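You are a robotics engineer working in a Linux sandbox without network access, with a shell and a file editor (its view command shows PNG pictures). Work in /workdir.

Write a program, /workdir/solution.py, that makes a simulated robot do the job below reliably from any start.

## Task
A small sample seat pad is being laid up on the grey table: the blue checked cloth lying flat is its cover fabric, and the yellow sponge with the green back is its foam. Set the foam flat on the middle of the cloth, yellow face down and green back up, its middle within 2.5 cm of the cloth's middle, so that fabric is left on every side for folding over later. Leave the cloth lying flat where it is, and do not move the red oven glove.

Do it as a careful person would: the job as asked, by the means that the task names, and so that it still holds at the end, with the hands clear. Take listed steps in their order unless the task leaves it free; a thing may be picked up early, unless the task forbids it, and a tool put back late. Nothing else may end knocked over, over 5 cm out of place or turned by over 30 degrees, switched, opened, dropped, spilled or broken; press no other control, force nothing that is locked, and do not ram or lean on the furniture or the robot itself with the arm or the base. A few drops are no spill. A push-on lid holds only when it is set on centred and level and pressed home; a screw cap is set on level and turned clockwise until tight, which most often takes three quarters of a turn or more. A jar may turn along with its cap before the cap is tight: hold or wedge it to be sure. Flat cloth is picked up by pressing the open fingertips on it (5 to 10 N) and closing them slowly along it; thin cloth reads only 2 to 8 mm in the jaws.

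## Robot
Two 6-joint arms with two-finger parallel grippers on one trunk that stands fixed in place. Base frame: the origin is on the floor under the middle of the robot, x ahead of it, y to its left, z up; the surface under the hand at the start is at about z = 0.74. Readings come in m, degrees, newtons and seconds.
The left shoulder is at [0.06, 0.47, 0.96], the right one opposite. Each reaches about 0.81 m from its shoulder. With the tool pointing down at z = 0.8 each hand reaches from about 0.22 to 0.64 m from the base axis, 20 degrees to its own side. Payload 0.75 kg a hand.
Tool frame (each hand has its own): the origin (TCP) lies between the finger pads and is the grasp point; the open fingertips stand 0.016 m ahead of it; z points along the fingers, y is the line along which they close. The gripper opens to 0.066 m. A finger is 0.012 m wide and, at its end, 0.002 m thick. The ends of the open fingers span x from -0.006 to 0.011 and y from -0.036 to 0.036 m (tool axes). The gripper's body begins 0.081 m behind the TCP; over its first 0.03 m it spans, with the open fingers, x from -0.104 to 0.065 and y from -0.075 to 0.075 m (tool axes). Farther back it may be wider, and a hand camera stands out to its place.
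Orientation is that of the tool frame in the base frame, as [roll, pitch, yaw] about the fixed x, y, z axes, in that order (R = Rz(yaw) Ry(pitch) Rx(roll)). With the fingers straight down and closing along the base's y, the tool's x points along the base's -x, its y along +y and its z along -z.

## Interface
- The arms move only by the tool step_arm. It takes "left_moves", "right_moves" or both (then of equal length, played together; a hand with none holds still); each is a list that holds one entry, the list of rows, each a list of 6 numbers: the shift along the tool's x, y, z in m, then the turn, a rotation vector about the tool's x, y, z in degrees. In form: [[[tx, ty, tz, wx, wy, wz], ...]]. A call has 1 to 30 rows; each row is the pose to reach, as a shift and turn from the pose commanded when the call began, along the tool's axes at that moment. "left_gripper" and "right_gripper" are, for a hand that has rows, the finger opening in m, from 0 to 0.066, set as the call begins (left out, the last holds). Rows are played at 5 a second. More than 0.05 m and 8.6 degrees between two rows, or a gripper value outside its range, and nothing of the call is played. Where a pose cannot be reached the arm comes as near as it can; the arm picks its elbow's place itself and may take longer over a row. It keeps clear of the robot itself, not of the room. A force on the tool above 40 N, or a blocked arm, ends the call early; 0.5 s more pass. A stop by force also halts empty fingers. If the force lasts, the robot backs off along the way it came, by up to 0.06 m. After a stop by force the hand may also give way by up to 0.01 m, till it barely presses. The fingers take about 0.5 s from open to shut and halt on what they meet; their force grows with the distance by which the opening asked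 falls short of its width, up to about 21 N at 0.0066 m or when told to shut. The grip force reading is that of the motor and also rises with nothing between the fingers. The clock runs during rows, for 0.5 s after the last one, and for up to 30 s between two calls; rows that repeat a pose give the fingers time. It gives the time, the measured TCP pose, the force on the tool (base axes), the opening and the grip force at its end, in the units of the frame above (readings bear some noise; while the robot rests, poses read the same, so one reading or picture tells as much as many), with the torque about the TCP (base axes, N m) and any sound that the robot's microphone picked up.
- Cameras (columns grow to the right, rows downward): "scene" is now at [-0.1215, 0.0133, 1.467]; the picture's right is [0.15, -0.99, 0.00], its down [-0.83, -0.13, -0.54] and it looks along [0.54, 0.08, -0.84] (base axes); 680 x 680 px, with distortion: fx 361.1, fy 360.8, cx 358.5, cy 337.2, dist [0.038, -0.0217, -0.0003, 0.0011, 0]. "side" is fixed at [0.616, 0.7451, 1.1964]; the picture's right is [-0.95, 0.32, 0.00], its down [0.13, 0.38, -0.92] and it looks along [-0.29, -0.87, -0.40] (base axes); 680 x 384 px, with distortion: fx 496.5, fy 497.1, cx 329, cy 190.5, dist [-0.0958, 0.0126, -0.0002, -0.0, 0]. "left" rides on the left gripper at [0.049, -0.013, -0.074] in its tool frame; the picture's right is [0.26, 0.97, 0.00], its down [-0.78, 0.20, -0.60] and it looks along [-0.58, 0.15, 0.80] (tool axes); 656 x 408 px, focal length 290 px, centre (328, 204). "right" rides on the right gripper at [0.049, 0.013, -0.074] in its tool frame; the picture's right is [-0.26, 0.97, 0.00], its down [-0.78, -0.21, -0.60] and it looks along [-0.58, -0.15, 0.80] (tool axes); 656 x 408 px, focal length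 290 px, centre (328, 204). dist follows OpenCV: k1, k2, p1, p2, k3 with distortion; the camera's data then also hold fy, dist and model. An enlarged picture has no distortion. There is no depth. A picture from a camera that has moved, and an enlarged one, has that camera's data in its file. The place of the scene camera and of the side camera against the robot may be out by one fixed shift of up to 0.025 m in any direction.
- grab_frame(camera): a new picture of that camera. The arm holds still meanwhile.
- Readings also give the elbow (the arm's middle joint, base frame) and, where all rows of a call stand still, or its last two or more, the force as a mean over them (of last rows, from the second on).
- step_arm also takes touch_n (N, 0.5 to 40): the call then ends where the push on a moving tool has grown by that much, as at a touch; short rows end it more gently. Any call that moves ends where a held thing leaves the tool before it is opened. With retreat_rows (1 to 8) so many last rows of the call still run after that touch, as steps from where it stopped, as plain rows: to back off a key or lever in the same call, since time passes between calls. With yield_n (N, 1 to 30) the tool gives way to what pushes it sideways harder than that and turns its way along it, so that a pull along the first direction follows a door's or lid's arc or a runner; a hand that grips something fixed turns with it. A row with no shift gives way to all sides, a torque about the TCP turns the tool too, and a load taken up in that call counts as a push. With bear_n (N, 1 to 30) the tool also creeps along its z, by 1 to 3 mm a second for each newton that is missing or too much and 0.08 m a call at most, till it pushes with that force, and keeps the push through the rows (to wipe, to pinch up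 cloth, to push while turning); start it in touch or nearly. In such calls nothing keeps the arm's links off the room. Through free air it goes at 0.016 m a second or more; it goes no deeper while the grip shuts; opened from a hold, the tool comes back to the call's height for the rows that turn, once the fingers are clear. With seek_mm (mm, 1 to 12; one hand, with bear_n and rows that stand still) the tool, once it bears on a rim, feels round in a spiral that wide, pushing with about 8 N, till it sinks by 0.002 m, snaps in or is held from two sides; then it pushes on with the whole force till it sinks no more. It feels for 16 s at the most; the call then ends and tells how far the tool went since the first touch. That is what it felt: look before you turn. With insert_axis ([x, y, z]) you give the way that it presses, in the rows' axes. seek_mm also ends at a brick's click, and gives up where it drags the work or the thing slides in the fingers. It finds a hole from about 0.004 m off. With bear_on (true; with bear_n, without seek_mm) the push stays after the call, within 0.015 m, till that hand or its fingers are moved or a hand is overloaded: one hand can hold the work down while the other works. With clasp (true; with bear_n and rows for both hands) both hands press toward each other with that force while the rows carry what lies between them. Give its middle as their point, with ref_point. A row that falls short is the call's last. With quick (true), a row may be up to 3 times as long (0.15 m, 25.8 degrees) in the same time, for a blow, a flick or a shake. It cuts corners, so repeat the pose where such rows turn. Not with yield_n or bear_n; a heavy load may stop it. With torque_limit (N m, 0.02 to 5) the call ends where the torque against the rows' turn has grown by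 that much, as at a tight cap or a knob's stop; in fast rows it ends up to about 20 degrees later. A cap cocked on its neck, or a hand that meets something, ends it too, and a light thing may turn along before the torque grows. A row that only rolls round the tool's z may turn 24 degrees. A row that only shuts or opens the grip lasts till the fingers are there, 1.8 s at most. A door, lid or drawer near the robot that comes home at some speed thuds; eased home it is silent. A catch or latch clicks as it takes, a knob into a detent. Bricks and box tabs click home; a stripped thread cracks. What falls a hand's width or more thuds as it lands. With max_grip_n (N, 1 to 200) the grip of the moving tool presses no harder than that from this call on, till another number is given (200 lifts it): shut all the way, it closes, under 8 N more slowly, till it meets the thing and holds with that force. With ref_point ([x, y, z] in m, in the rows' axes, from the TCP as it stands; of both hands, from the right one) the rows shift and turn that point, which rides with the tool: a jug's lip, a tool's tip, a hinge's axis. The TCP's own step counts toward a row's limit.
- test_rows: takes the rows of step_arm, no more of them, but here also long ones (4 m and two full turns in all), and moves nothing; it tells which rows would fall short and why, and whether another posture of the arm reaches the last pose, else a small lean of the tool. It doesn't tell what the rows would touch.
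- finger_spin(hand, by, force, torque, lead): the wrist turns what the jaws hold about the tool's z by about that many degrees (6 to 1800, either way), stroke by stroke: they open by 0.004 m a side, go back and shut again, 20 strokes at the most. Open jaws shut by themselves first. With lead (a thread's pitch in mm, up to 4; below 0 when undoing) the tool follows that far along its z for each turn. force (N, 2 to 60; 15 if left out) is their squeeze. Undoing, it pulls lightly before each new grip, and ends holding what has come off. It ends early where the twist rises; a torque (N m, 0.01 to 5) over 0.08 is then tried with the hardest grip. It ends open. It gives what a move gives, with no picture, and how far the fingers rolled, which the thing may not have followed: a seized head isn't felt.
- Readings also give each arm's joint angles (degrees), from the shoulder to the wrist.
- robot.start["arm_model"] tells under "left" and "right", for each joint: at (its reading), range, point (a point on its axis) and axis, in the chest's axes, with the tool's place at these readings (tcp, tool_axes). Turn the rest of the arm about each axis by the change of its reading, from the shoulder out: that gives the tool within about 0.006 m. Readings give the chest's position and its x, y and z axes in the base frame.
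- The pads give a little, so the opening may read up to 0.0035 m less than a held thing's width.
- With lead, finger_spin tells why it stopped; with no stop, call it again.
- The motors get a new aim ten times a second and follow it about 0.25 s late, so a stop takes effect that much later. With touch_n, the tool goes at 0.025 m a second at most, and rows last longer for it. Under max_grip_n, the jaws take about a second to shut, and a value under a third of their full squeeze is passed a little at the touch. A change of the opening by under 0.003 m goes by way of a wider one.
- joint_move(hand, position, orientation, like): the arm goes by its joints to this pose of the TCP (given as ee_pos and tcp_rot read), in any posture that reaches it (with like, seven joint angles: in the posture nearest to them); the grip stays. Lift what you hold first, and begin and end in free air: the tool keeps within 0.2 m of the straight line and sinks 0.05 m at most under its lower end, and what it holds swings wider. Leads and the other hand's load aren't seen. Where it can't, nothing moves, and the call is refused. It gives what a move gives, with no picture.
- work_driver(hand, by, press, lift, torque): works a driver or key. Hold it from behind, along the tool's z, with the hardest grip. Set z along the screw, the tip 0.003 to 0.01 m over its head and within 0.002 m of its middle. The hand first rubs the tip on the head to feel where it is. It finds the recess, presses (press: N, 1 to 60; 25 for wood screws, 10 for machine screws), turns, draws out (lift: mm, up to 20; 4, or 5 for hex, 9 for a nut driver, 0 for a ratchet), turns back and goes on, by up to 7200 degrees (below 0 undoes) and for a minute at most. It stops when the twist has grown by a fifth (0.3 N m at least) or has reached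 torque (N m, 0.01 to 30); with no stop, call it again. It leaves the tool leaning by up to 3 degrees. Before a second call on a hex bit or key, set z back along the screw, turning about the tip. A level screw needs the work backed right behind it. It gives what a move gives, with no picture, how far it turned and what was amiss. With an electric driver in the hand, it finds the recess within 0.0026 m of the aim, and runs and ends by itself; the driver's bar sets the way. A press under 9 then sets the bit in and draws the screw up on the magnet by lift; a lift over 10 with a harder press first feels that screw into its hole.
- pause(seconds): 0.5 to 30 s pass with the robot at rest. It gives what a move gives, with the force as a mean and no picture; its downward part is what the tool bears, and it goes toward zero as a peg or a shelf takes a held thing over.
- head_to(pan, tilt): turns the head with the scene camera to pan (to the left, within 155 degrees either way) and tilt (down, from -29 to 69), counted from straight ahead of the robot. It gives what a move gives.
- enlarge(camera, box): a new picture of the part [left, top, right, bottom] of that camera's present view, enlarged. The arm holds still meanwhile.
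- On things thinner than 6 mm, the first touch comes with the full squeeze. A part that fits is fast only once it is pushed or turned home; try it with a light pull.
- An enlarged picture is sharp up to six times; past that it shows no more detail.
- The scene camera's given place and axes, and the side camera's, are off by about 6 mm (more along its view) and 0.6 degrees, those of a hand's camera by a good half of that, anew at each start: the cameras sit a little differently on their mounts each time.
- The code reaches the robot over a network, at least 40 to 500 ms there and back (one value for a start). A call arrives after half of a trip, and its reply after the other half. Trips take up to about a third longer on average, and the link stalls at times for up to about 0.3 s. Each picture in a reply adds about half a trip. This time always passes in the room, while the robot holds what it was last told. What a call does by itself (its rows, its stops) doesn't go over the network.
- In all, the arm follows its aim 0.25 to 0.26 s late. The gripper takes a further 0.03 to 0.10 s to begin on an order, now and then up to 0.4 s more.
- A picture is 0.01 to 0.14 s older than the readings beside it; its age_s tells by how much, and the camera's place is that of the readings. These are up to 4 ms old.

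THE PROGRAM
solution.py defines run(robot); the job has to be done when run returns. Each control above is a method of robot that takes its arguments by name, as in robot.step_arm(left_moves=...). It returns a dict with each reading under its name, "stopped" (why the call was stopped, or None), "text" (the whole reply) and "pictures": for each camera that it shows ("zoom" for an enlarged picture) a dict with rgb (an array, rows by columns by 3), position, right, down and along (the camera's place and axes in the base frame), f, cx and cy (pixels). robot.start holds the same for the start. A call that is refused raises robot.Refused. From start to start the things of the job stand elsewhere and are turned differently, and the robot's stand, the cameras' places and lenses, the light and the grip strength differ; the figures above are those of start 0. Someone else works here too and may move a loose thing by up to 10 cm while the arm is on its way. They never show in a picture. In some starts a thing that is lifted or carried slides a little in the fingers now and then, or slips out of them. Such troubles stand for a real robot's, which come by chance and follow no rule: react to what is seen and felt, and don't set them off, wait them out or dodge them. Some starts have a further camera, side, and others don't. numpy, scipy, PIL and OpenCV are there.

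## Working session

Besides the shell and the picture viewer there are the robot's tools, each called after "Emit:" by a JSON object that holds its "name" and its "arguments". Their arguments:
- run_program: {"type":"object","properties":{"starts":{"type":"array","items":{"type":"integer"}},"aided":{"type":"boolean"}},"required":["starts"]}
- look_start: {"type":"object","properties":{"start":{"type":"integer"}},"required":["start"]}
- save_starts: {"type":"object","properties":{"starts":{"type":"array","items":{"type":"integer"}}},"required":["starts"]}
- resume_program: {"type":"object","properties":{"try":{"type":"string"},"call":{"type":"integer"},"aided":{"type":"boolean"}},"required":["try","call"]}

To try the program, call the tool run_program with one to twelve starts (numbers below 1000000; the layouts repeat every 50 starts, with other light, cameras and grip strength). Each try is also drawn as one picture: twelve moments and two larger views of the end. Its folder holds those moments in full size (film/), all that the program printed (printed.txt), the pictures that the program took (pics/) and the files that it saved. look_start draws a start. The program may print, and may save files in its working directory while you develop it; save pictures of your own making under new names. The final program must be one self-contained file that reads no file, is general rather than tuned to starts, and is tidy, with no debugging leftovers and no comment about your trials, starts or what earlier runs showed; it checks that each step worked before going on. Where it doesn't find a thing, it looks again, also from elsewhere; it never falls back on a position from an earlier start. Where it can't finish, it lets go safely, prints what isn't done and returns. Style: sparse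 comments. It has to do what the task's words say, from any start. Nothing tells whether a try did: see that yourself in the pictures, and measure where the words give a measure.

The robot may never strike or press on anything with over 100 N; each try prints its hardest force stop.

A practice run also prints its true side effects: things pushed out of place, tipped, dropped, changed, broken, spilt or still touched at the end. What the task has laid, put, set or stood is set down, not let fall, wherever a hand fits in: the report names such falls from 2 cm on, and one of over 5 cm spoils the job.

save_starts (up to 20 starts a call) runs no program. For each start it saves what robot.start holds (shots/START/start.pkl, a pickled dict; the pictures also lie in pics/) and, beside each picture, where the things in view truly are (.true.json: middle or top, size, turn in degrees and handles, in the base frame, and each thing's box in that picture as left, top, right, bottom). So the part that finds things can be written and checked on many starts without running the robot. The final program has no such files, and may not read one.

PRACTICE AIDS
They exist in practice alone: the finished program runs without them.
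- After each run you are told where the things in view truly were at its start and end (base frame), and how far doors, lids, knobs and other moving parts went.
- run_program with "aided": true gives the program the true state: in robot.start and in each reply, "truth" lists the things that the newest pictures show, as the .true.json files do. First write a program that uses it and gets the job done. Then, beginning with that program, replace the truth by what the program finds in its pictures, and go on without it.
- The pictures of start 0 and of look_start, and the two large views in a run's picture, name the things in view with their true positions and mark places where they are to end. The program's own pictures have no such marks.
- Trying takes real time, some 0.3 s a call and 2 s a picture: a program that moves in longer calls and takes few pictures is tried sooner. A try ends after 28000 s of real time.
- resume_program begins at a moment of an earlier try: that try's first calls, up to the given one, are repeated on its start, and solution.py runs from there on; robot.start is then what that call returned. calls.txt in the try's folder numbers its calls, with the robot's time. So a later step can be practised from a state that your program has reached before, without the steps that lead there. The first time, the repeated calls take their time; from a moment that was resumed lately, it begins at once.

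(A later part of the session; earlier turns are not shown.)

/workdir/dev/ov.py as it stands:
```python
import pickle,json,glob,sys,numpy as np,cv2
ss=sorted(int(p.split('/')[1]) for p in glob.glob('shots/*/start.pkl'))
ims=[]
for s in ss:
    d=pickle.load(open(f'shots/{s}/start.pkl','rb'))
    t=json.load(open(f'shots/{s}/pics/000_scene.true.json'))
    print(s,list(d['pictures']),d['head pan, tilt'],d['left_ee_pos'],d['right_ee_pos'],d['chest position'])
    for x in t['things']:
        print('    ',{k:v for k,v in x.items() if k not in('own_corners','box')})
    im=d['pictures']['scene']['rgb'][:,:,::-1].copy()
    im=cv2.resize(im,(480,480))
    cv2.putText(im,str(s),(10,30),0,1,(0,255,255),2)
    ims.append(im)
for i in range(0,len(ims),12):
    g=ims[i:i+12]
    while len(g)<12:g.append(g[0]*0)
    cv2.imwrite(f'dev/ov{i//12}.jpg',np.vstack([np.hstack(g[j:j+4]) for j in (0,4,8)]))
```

```bash
cd /workdir && python3 dev/ov.py > dev/ov.txt; tail -n +110 dev/ov.txt | grep -v table | cut -c1-230
```

```text
     {'name': 'sponge', 'centre': [0.308, 0.126, 0.756], 'corners': [[0.278, 0.171, 0.743], [0.278, 0.081, 0.743], [0.338, 0.081, 0.743], [0.338, 0.171, 0.769]], 'top_z': 0.772}
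     {'name': 'tea towel', 'centre': [0.47, -0.202, 0.743], 'corners': [[0.304, -0.084, 0.741], [0.306, -0.312, 0.742], [0.637, -0.316, 0.741], [0.632, -0.085, 0.741]], 'top_z': 0.756, 'lies_open': 0.26}
     {'name': 'oven glove', 'centre': [0.509, 0.079, 0.754], 'size': [0.292, 0.18, 0.028], 'yaw': 90.0, 'tilt': 0, 'foot_top_z': [0.74, 0.768]}
23 ['scene', 'right', 'left', 'side'] [16.8, 50.8] [0.3315, 0.1232, 0.9918] [0.4025, -0.2855, 0.9513] [-0.0, -0.0001, 0.9599]
     {'name': 'sponge', 'centre': [0.333, 0.046, 0.756], 'corners': [[0.303, 0.091, 0.743], [0.303, 0.001, 0.743], [0.363, 0.001, 0.743], [0.363, 0.091, 0.769]], 'top_z': 0.772}
     {'name': 'tea towel', 'centre': [0.52, -0.152, 0.743], 'corners': [[0.354, -0.034, 0.741], [0.356, -0.262, 0.742], [0.687, -0.266, 0.741], [0.682, -0.035, 0.741]], 'top_z': 0.756, 'lies_open': 0.26}
     {'name': 'oven glove', 'centre': [0.597, 0.129, 0.754], 'size': [0.292, 0.18, 0.028], 'yaw': 90.0, 'tilt': 0, 'foot_top_z': [0.74, 0.768]}
24 ['scene', 'right', 'left', 'side'] [-17.2, 62.0] [0.3248, 0.1411, 1.0421] [0.3768, -0.1812, 0.9772] [0.0, 0.0001, 0.9603]
     {'name': 'sponge', 'centre': [0.308, 0.104, 0.756], 'corners': [[0.278, 0.149, 0.743], [0.278, 0.059, 0.743], [0.338, 0.059, 0.743], [0.338, 0.149, 0.769]], 'top_z': 0.772}
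     {'name': 'tea towel', 'centre': [0.47, -0.101, 0.743], 'corners': [[0.304, 0.016, 0.741], [0.306, -0.212, 0.742], [0.637, -0.216, 0.741], [0.632, 0.016, 0.741]], 'top_z': 0.756, 'lies_open': 0.26}
25 ['scene', 'right', 'left', 'side'] [7.2, 68.8] [0.3075, 0.3918, 1.0153] [0.287, 0.0336, 0.9209] [-0.0002, 0.0001, 0.9601]
     {'name': 'tea towel', 'centre': [0.332, 0.192, 0.752], 'corners': [[0.14, 0.171, 0.741], [0.292, 0.002, 0.742], [0.526, 0.23, 0.741], [0.36, 0.381, 0.741]], 'top_z': 0.779, 'lies_open': 0.25}
     {'name': 'oven glove', 'centre': [0.356, 0.448, 0.754], 'size': [0.292, 0.18, 0.028], 'yaw': 135.0, 'tilt': 0, 'foot_top_z': [0.74, 0.768]}
26 ['scene', 'right', 'left', 'side'] [2.5, 66.4] [0.3438, 0.0848, 1.01] [0.3685, -0.1975, 1.0166] [-0.0, 0.0001, 0.96]
     {'name': 'sponge', 'centre': [0.297, 0.068, 0.756], 'corners': [[0.267, 0.113, 0.743], [0.267, 0.023, 0.743], [0.327, 0.023, 0.743], [0.327, 0.113, 0.769]], 'top_z': 0.772}
     {'name': 'tea towel', 'centre': [0.372, -0.151, 0.746], 'corners': [[0.207, -0.033, 0.741], [0.208, -0.261, 0.741], [0.539, -0.261, 0.741], [0.524, -0.038, 0.775]], 'top_z': 0.786, 'lies_open': 0.25}
     {'name': 'oven glove', 'centre': [0.568, -0.059, 0.754], 'size': [0.292, 0.18, 0.028], 'yaw': 90.0, 'tilt': 0, 'foot_top_z': [0.74, 0.768]}
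27 ['scene', 'right', 'left', 'side'] [-3.3, 40.9] [0.3358, 0.1125, 1.0024] [0.3295, -0.1287, 1.0121] [-0.0, 0.0001, 0.9599]
     {'name': 'sponge', 'centre': [0.378, 0.07, 0.756], 'corners': [[0.348, 0.115, 0.743], [0.348, 0.025, 0.743], [0.408, 0.025, 0.743], [0.408, 0.115, 0.769]], 'top_z': 0.772}
     {'name': 'tea towel', 'centre': [0.57, -0.102, 0.743], 'corners': [[0.404, 0.016, 0.741], [0.406, -0.212, 0.742], [0.737, -0.216, 0.741], [0.732, 0.015, 0.741]], 'top_z': 0.756, 'lies_open': 0.26}
     {'name': 'oven glove', 'centre': [0.661, 0.179, 0.754], 'size': [0.292, 0.18, 0.028], 'yaw': 90.0, 'tilt': 0, 'foot_top_z': [0.74, 0.768]}
28 ['scene', 'right', 'left', 'side'] [-17.1, 63.6] [0.3325, 0.122, 1.0017] [0.3676, -0.1987, 1.0321] [0.0001, 0.0, 0.9598]
     {'name': 'sponge', 'centre': [0.446, 0.0, 0.756], 'corners': [[0.416, 0.045, 0.743], [0.416, -0.045, 0.768], [0.476, -0.045, 0.769], [0.476, 0.045, 0.743]], 'top_z': 0.772}
     {'name': 'tea towel', 'centre': [0.421, -0.099, 0.749], 'corners': [[0.263, 0.022, 0.741], [0.257, -0.206, 0.742], [0.588, -0.209, 0.741], [0.568, 0.012, 0.752]], 'top_z': 0.781, 'lies_open': 0.25}
     {'name': 'oven glove', 'centre': [0.618, 0.057, 0.754], 'size': [0.292, 0.18, 0.028], 'yaw': 90.0, 'tilt': 0, 'foot_top_z': [0.74, 0.768]}
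29 ['scene', 'right', 'left', 'side'] [-2.7, 68.7] [0.3485, 0.2318, 1.0455] [0.2811, -0.0725, 1.0466] [-0.0001, 0.0, 0.9597]
     {'name': 'sponge', 'centre': [0.395, 0.254, 0.756], 'corners': [[0.365, 0.299, 0.743], [0.365, 0.209, 0.743], [0.425, 0.209, 0.743], [0.425, 0.299, 0.769]], 'top_z': 0.772}
     {'name': 'tea towel', 'centre': [0.37, -0.152, 0.743], 'corners': [[0.204, -0.034, 0.741], [0.206, -0.262, 0.742], [0.537, -0.266, 0.741], [0.532, -0.034, 0.741]], 'top_z': 0.756, 'lies_open': 0.26}
30 ['scene', 'right', 'left', 'side'] [-16.6, 63.9] [0.3694, 0.2699, 1.0497] [0.3441, -0.083, 0.9846] [0.0002, 0.0001, 0.9601]
     {'name': 'sponge', 'centre': [0.329, 0.264, 0.756], 'corners': [[0.299, 0.309, 0.743], [0.299, 0.219, 0.743], [0.359, 0.219, 0.743], [0.359, 0.309, 0.769]], 'top_z': 0.772}
     {'name': 'tea towel', 'centre': [0.37, -0.102, 0.743], 'corners': [[0.204, 0.016, 0.741], [0.206, -0.212, 0.742], [0.537, -0.216, 0.741], [0.532, 0.015, 0.741]], 'top_z': 0.756, 'lies_open': 0.26}
     {'name': 'oven glove', 'centre': [0.647, 0.179, 0.754], 'size': [0.292, 0.18, 0.028], 'yaw': 90.0, 'tilt': 0, 'foot_top_z': [0.74, 0.768]}
31 ['scene', 'right', 'left', 'side'] [6.0, 64.4] [0.3407, 0.0966, 1.033] [0.3699, -0.1959, 1.0359] [-0.0, -0.0002, 0.96]
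     {'name': 'sponge', 'centre': [0.347, 0.043, 0.756], 'corners': [[0.317, 0.088, 0.743], [0.317, -0.002, 0.743], [0.377, -0.002, 0.743], [0.377, 0.088, 0.769]], 'top_z': 0.772}
     {'name': 'tea towel', 'centre': [0.52, -0.152, 0.743], 'corners': [[0.354, -0.034, 0.741], [0.356, -0.262, 0.742], [0.687, -0.266, 0.741], [0.682, -0.035, 0.741]], 'top_z': 0.756, 'lies_open': 0.26}
     {'name': 'oven glove', 'centre': [0.566, 0.129, 0.754], 'size': [0.292, 0.18, 0.028], 'yaw': 90.0, 'tilt': 0, 'foot_top_z': [0.74, 0.768]}
32 ['scene', 'right', 'left', 'side'] [-14.9, 60.6] [0.3477, 0.067, 0.9784] [0.4187, -0.2307, 1.0021] [-0.0, -0.0, 0.9599]
     {'name': 'tea towel', 'centre': [0.415, -0.052, 0.755], 'corners': [[0.253, 0.055, 0.752], [0.257, -0.152, 0.741], [0.58, -0.161, 0.742], [0.557, 0.052, 0.788]], 'top_z': 0.79, 'lies_open': 0.24}
     {'name': 'oven glove', 'centre': [0.618, 0.042, 0.754], 'size': [0.292, 0.18, 0.028], 'yaw': 90.0, 'tilt': 0, 'foot_top_z': [0.74, 0.768]}
33 ['scene', 'right', 'left', 'side'] [-17.5, 60.4] [0.3295, 0.1291, 1.0076] [0.3739, -0.1873, 0.9907] [0.0001, 0.0001, 0.9601]
     {'name': 'sponge', 'centre': [0.288, 0.111, 0.756], 'corners': [[0.258, 0.156, 0.743], [0.258, 0.066, 0.743], [0.318, 0.066, 0.743], [0.318, 0.156, 0.769]], 'top_z': 0.772}
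     {'name': 'tea towel', 'centre': [0.42, -0.102, 0.743], 'corners': [[0.254, 0.016, 0.741], [0.256, -0.212, 0.742], [0.587, -0.216, 0.741], [0.582, 0.015, 0.741]], 'top_z': 0.756, 'lies_open': 0.26}
     {'name': 'oven glove', 'centre': [0.549, 0.179, 0.754], 'size': [0.292, 0.18, 0.028], 'yaw': 90.0, 'tilt': 0, 'foot_top_z': [0.74, 0.768]}
34 ['scene', 'right', 'left', 'side'] [-19.6, 66.3] [0.3667, 0.2014, 1.0336] [0.3264, -0.1362, 1.0508] [-0.0001, 0.0001, 0.9601]
     {'name': 'sponge', 'centre': [0.402, 0.154, 0.756], 'corners': [[0.372, 0.199, 0.743], [0.372, 0.109, 0.743], [0.432, 0.109, 0.743], [0.432, 0.199, 0.769]], 'top_z': 0.772}
     {'name': 'tea towel', 'centre': [0.37, -0.102, 0.743], 'corners': [[0.204, 0.016, 0.741], [0.206, -0.212, 0.742], [0.537, -0.216, 0.741], [0.532, 0.015, 0.741]], 'top_z': 0.756, 'lies_open': 0.26}
     {'name': 'oven glove', 'centre': [0.568, 0.092, 0.754], 'size': [0.292, 0.18, 0.028], 'yaw': 90.0, 'tilt': 0, 'foot_top_z': [0.74, 0.768]}
35 ['scene', 'right', 'left', 'side'] [-4.8, 55.2] [0.3958, 0.3127, 0.9727] [0.3434, -0.0824, 0.9686] [-0.0, 0.0001, 0.96]
     {'name': 'sponge', 'centre': [0.301, 0.18, 0.756], 'corners': [[0.271, 0.225, 0.743], [0.271, 0.135, 0.743], [0.331, 0.135, 0.743], [0.331, 0.225, 0.769]], 'top_z': 0.772}
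     {'name': 'tea towel', 'centre': [0.47, -0.002, 0.743], 'corners': [[0.304, 0.116, 0.741], [0.306, -0.112, 0.742], [0.637, -0.116, 0.741], [0.632, 0.115, 0.741]], 'top_z': 0.756, 'lies_open': 0.26}
     {'name': 'oven glove', 'centre': [0.668, 0.203, 0.754], 'size': [0.292, 0.18, 0.028], 'yaw': 90.0, 'tilt': 0, 'foot_top_z': [0.74, 0.768]}
36 ['scene', 'right', 'left', 'side'] [20.2, 53.6] [0.3344, 0.1171, 1.0197] [0.3823, -0.1676, 0.9656] [0.0001, 0.0002, 0.96]
     {'name': 'sponge', 'centre': [0.457, 0.101, 0.756], 'corners': [[0.427, 0.146, 0.743], [0.427, 0.056, 0.743], [0.487, 0.056, 0.743], [0.487, 0.146, 0.769]], 'top_z': 0.772}
     {'name': 'tea towel', 'centre': [0.422, -0.151, 0.744], 'corners': [[0.257, -0.033, 0.741], [0.258, -0.261, 0.742], [0.589, -0.263, 0.741], [0.577, -0.039, 0.773]], 'top_z': 0.778, 'lies_open': 0.25}
     {'name': 'oven glove', 'centre': [0.618, -0.015, 0.754], 'size': [0.292, 0.18, 0.028], 'yaw': 90.0, 'tilt': 0, 'foot_top_z': [0.74, 0.768]}
37 ['scene', 'right', 'left', 'side'] [-1.3, 52.6] [0.3856, 0.1609, 0.9512] [0.3354, -0.1133, 1.0309] [0.0001, 0.0, 0.9601]
     {'name': 'sponge', 'centre': [0.327, 0.153, 0.756], 'corners': [[0.297, 0.198, 0.743], [0.297, 0.108, 0.743], [0.357, 0.108, 0.743], [0.357, 0.198, 0.769]], 'top_z': 0.772}
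     {'name': 'oven glove', 'centre': [0.546, 0.129, 0.754], 'size': [0.292, 0.18, 0.028], 'yaw': 90.0, 'tilt': 0, 'foot_top_z': [0.74, 0.768]}
     {'name': 'tea towel', 'centre': [0.42, -0.152, 0.743], 'corners': [[0.254, -0.034, 0.741], [0.256, -0.262, 0.742], [0.587, -0.266, 0.741], [0.582, -0.035, 0.741]], 'top_z': 0.756, 'lies_open': 0.26}
38 ['scene', 'right', 'left', 'side'] [11.9, 62.8] [0.354, 0.2226, 1.0242] [0.3408, -0.095, 1.0136] [-0.0, 0.0, 0.96]
     {'name': 'sponge', 'centre': [0.296, 0.197, 0.756], 'corners': [[0.266, 0.242, 0.743], [0.266, 0.152, 0.743], [0.326, 0.152, 0.743], [0.326, 0.242, 0.769]], 'top_z': 0.772}
     {'name': 'tea towel', 'centre': [0.42, -0.152, 0.743], 'corners': [[0.254, -0.034, 0.741], [0.256, -0.262, 0.742], [0.587, -0.266, 0.741], [0.582, -0.035, 0.741]], 'top_z': 0.756, 'lies_open': 0.26}
     {'name': 'oven glove', 'centre': [0.454, 0.129, 0.754], 'size': [0.292, 0.18, 0.028], 'yaw': 90.0, 'tilt': 0, 'foot_top_z': [0.74, 0.768]}
39 ['scene', 'right', 'left', 'side'] [-3.6, 56.4] [0.3345, 0.1174, 1.0394] [0.351, -0.2272, 1.0315] [-0.0001, -0.0001, 0.96]
     {'name': 'sponge', 'centre': [0.417, 0.067, 0.756], 'corners': [[0.387, 0.112, 0.743], [0.387, 0.022, 0.743], [0.447, 0.022, 0.743], [0.447, 0.112, 0.769]], 'top_z': 0.772}
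     {'name': 'tea towel', 'centre': [0.42, -0.152, 0.743], 'corners': [[0.254, -0.034, 0.741], [0.256, -0.262, 0.742], [0.587, -0.266, 0.741], [0.582, -0.034, 0.741]], 'top_z': 0.756, 'lies_open': 0.26}
```

View /workdir/dev/ov0.jpg

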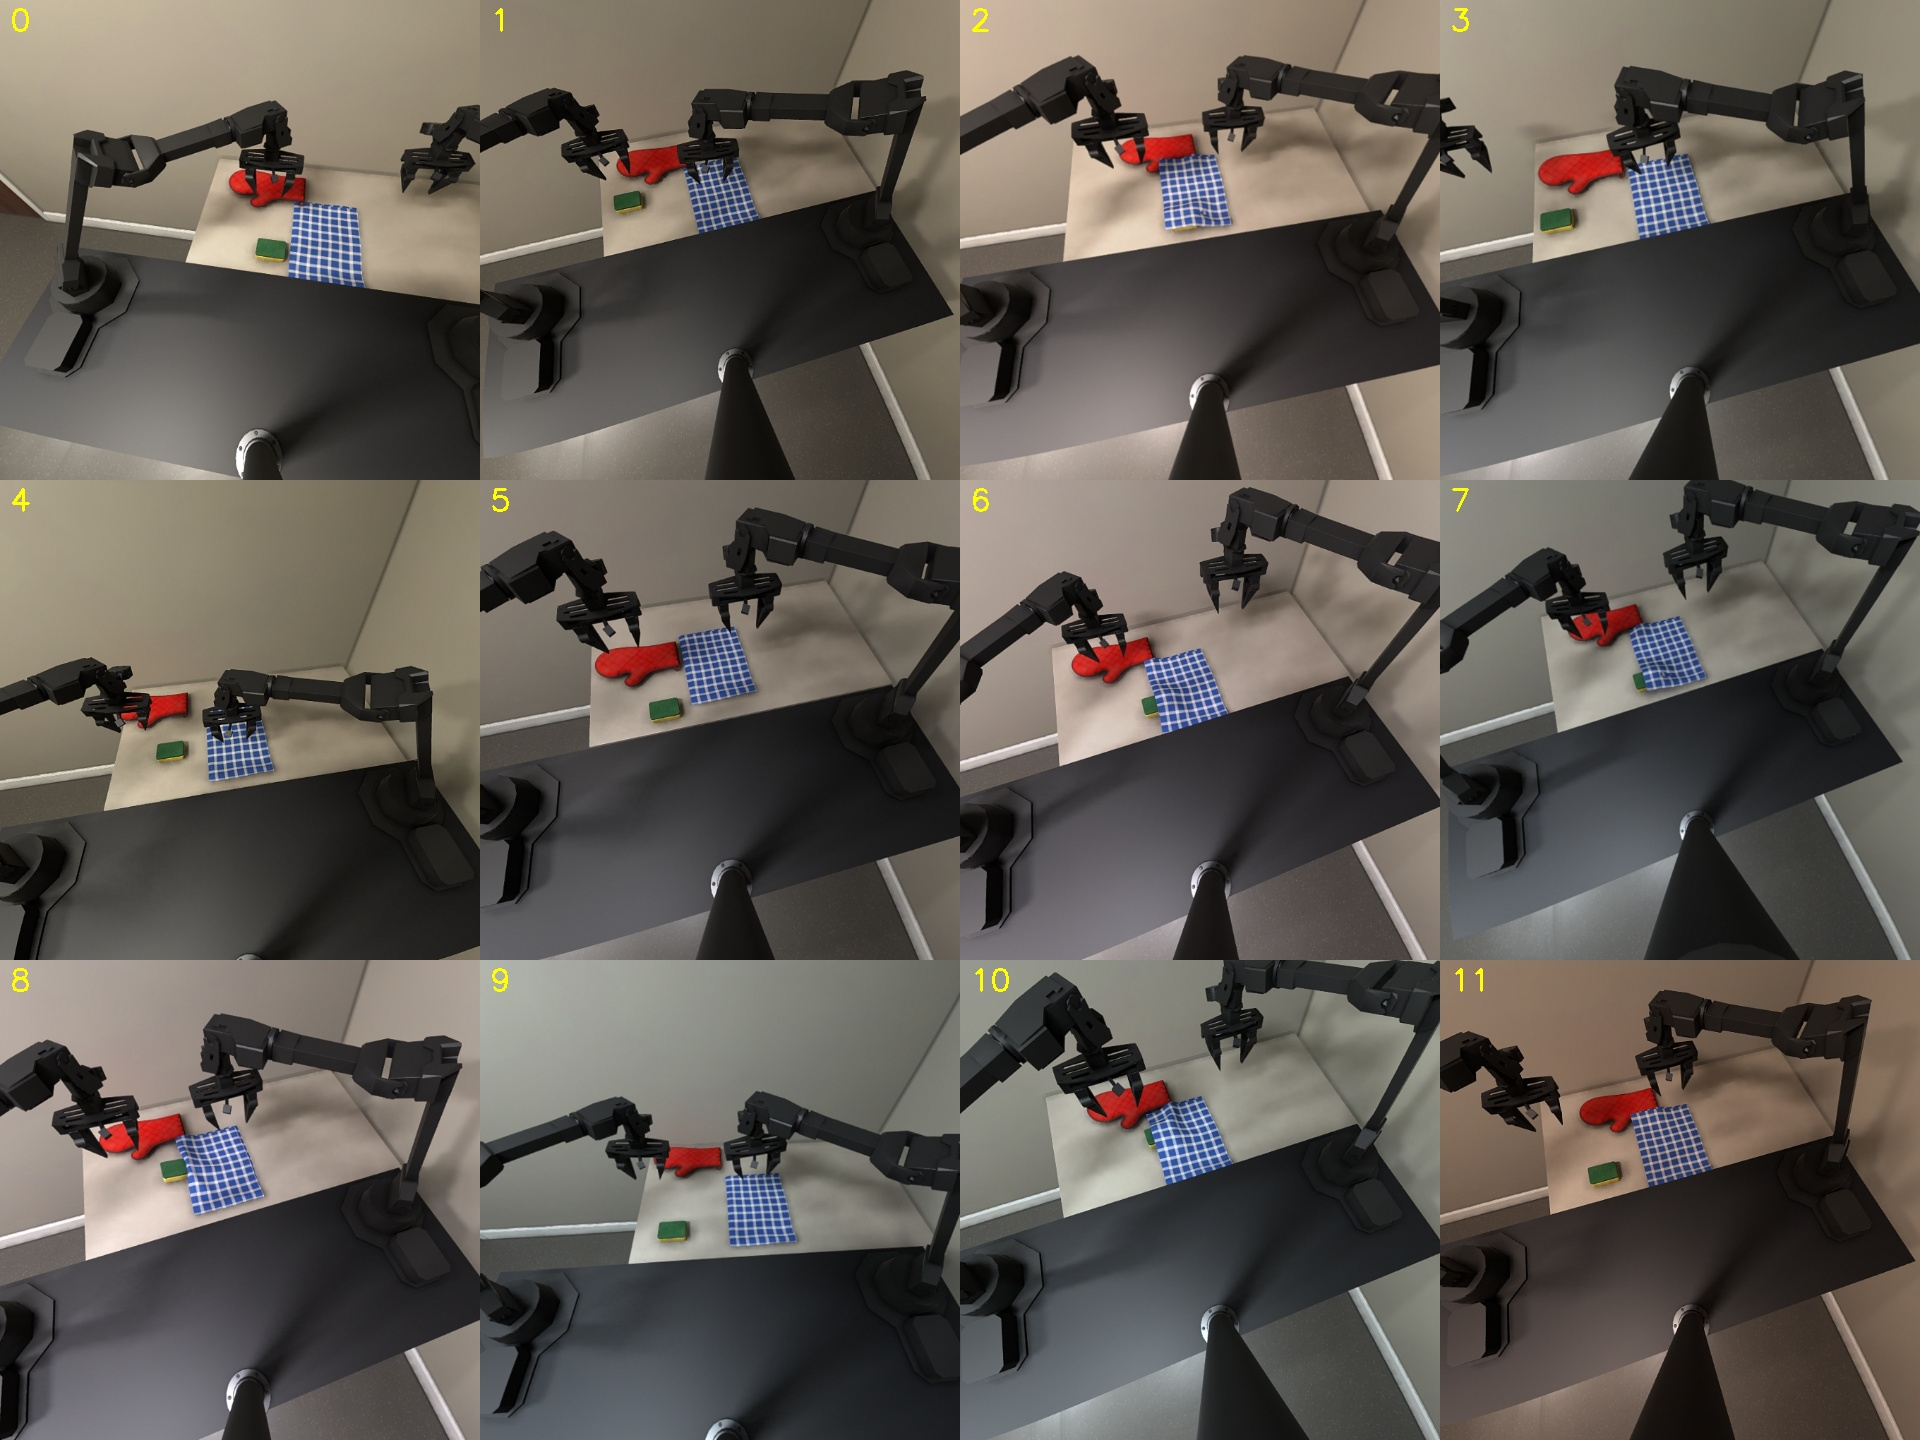

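View /workdir/dev/ov1.jpg

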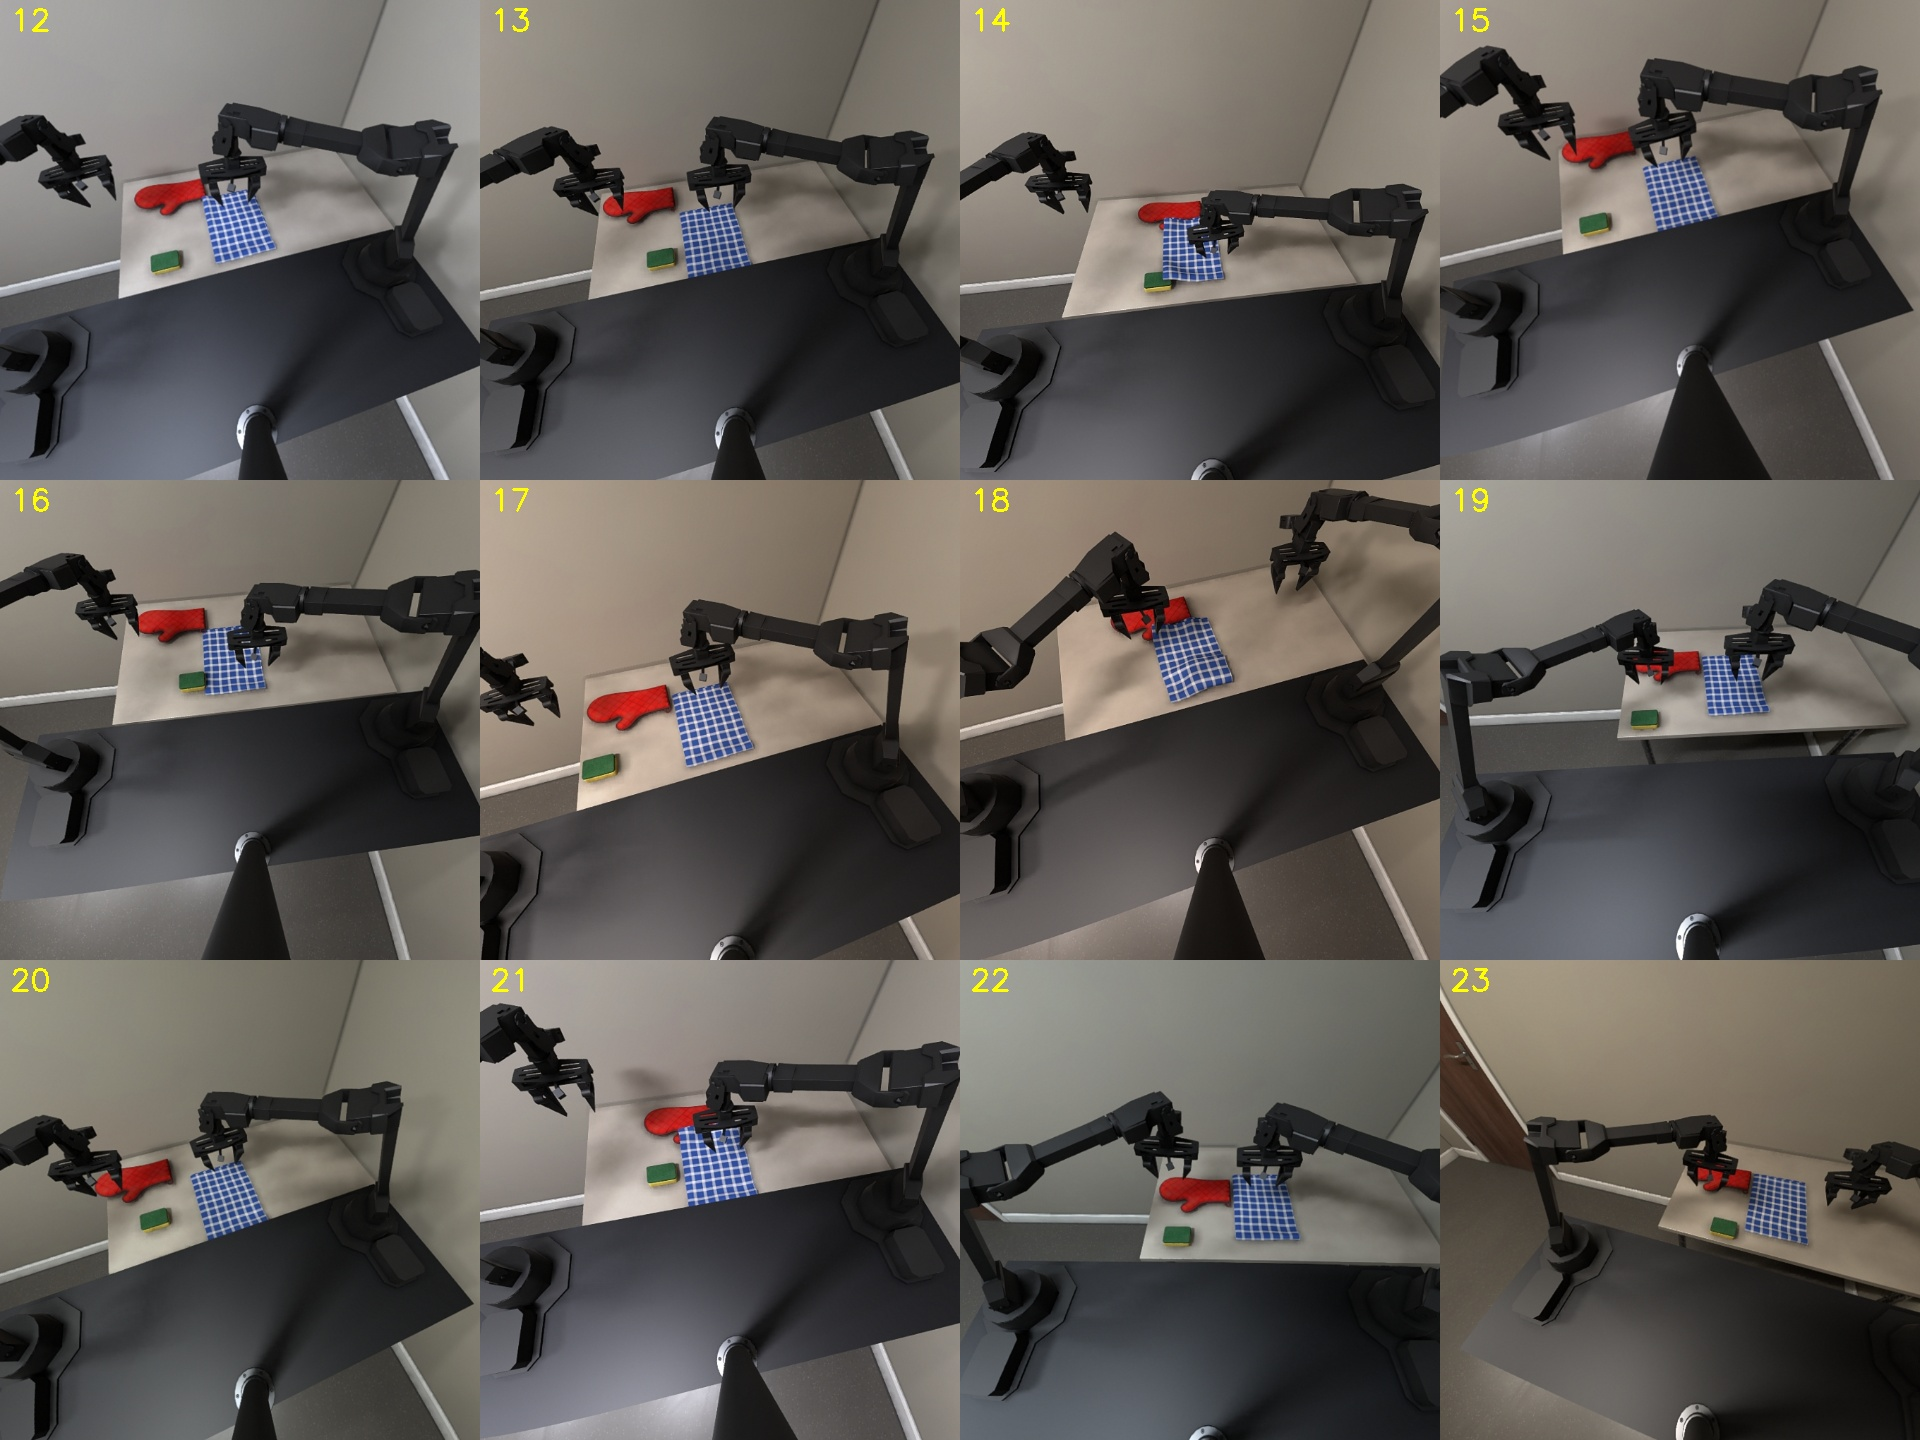

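View /workdir/dev/ov2.jpg

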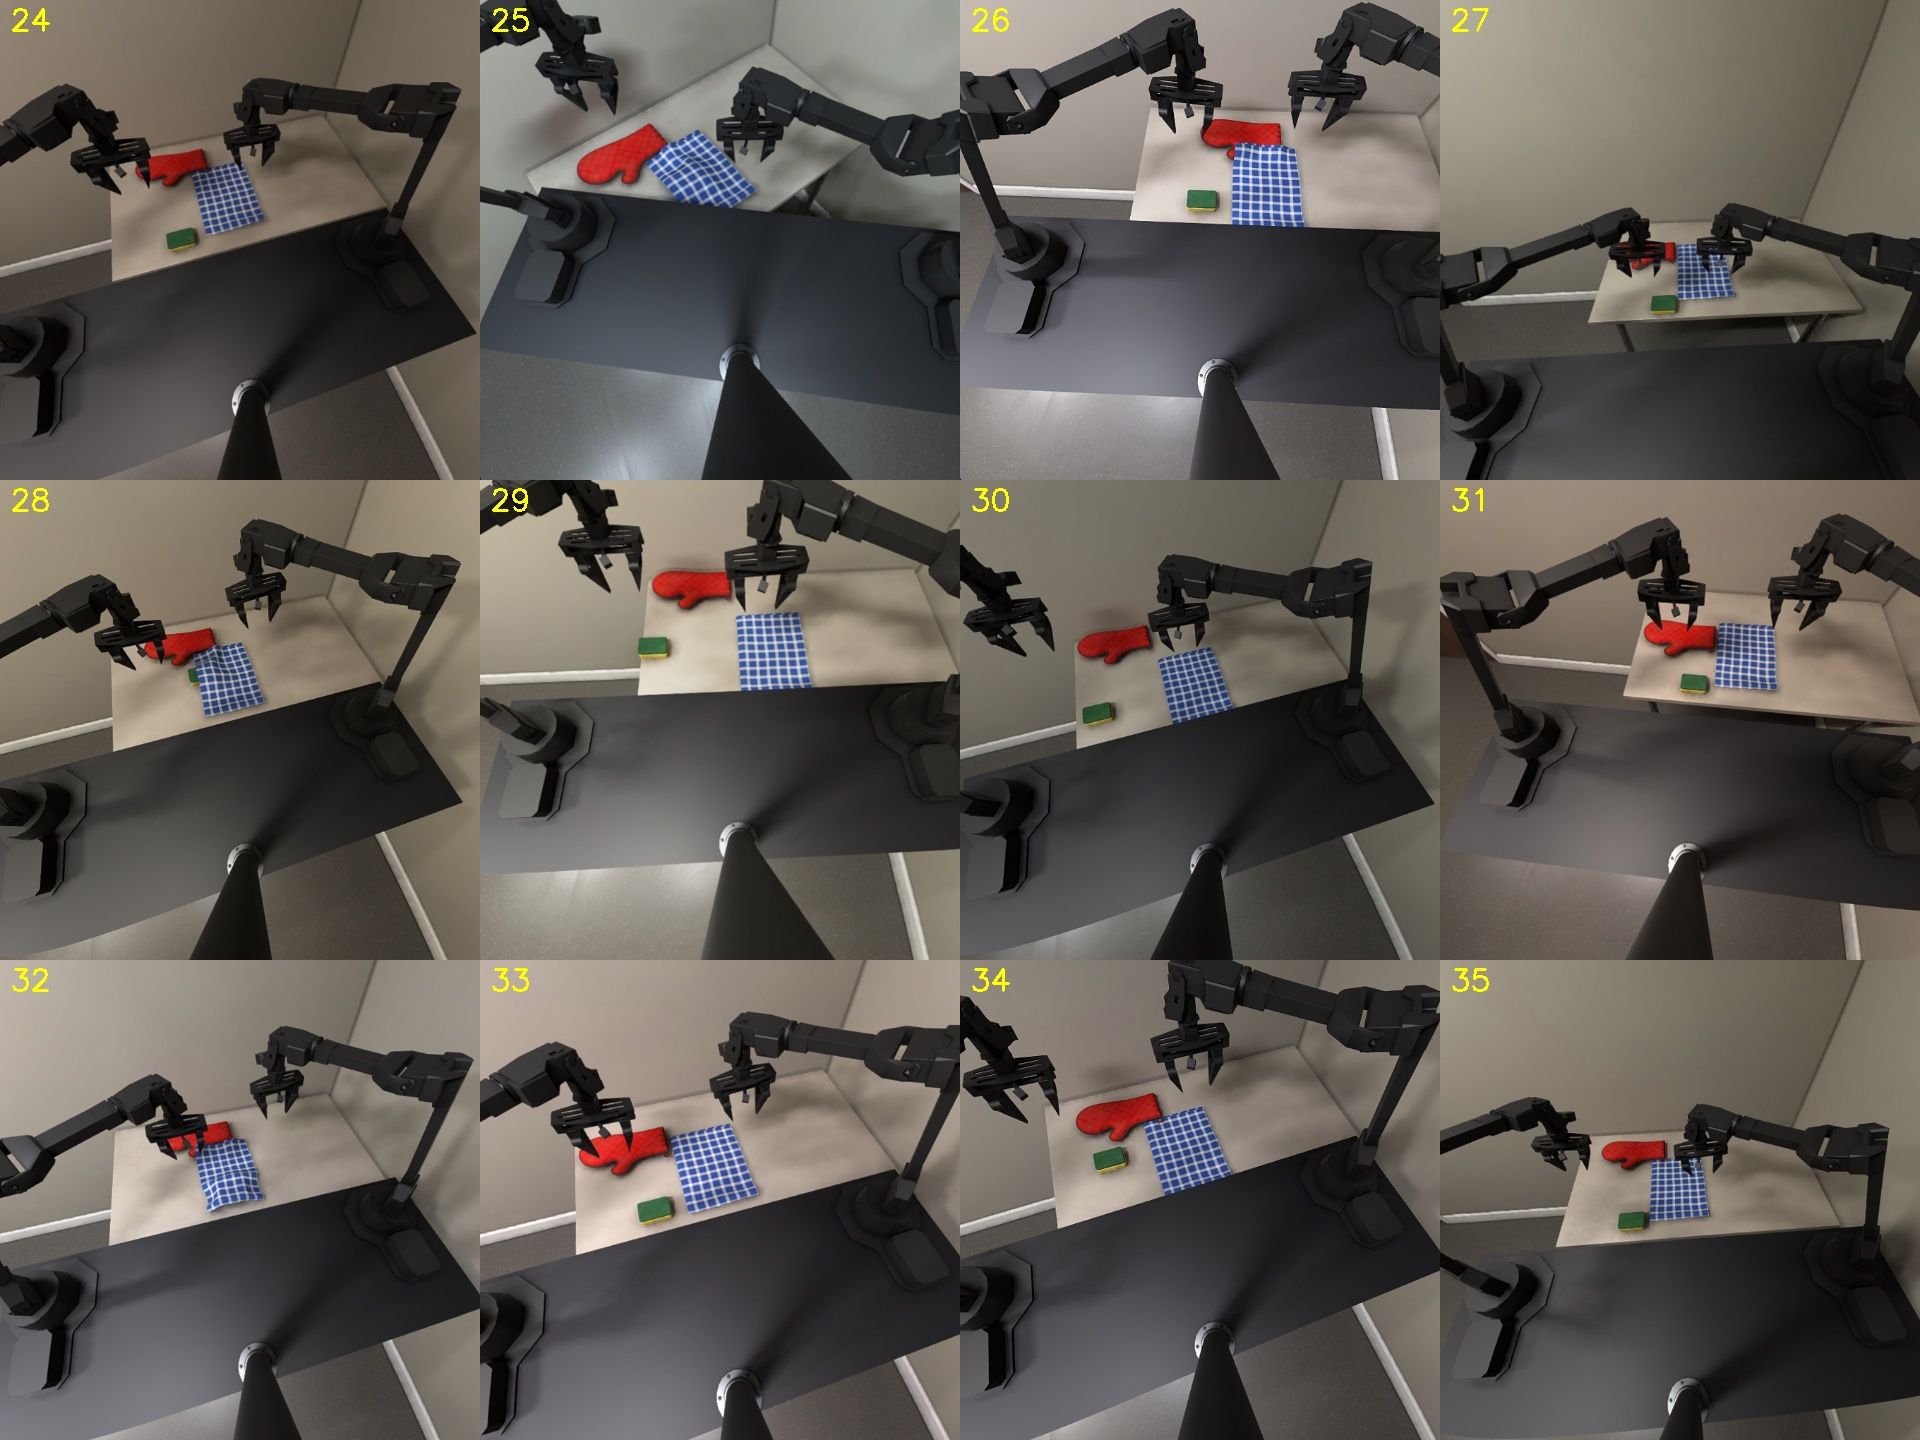

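Emit:
{"name": "save_starts", "arguments": {"starts": [40,41,42,43,44,45,46,47,48,49,52,68,75,82,60,78,102,118,125,132]}}

```text
shots/40: start.pkl, pics/000_scene.true.json, pics/000_right.true.json, pics/000_left.true.json, pics/000_side.true.json
shots/41: start.pkl, pics/000_scene.true.json, pics/000_right.true.json, pics/000_left.true.json, pics/000_side.true.json
shots/42: start.pkl, pics/000_scene.true.json, pics/000_right.true.json, pics/000_left.true.json, pics/000_side.true.json
shots/43: start.pkl, pics/000_scene.true.json, pics/000_right.true.json, pics/000_left.true.json, pics/000_side.true.json
shots/44: start.pkl, pics/000_scene.true.json, pics/000_right.true.json, pics/000_left.true.json, pics/000_side.true.json
shots/45: start.pkl, pics/000_scene.true.json, pics/000_right.true.json, pics/000_left.true.json, pics/000_side.true.json
shots/46: start.pkl, pics/000_scene.true.json, pics/000_right.true.json, pics/000_left.true.json, pics/000_side.true.json
shots/47: start.pkl, pics/000_scene.true.json, pics/000_right.true.json, pics/000_left.true.json, pics/000_side.true.json
shots/48: start.pkl, pics/000_scene.true.json, pics/000_right.true.json, pics/000_left.true.json, pics/000_side.true.json
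shots/49: start.pkl, pics/000_scene.true.json, pics/000_right.true.json, pics/000_left.true.json, pics/000_side.true.json
shots/52: start.pkl, pics/000_scene.true.json, pics/000_right.true.json, pics/000_left.true.json, pics/000_side.true.json
shots/68: start.pkl, pics/000_scene.true.json, pics/000_right.true.json, pics/000_left.true.json, pics/000_side.true.json
shots/75: start.pkl, pics/000_scene.true.json, pics/000_right.true.json, pics/000_left.true.json, pics/000_side.true.json
shots/82: start.pkl, pics/000_scene.true.json, pics/000_right.true.json, pics/000_left.true.json, pics/000_side.true.json
shots/60: start.pkl, pics/000_scene.true.json, pics/000_right.true.json, pics/000_left.true.json, pics/000_side.true.json
shots/78: start.pkl, pics/000_scene.true.json, pics/000_right.true.json, pics/000_left.true.json, pics/000_side.true.json
shots/102: start.pkl, pics/000_scene.true.json, pics/000_right.true.json, pics/000_left.true.json, pics/000_side.true.json
shots/118: start.pkl, pics/000_scene.true.json, pics/000_right.true.json, pics/000_left.true.json, pics/000_side.true.json
shots/125: start.pkl, pics/000_scene.true.json, pics/000_right.true.json, pics/000_left.true.json, pics/000_side.true.json
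shots/132: start.pkl, pics/000_scene.true.json, pics/000_right.true.json, pics/000_left.true.json, pics/000_side.true.json
```

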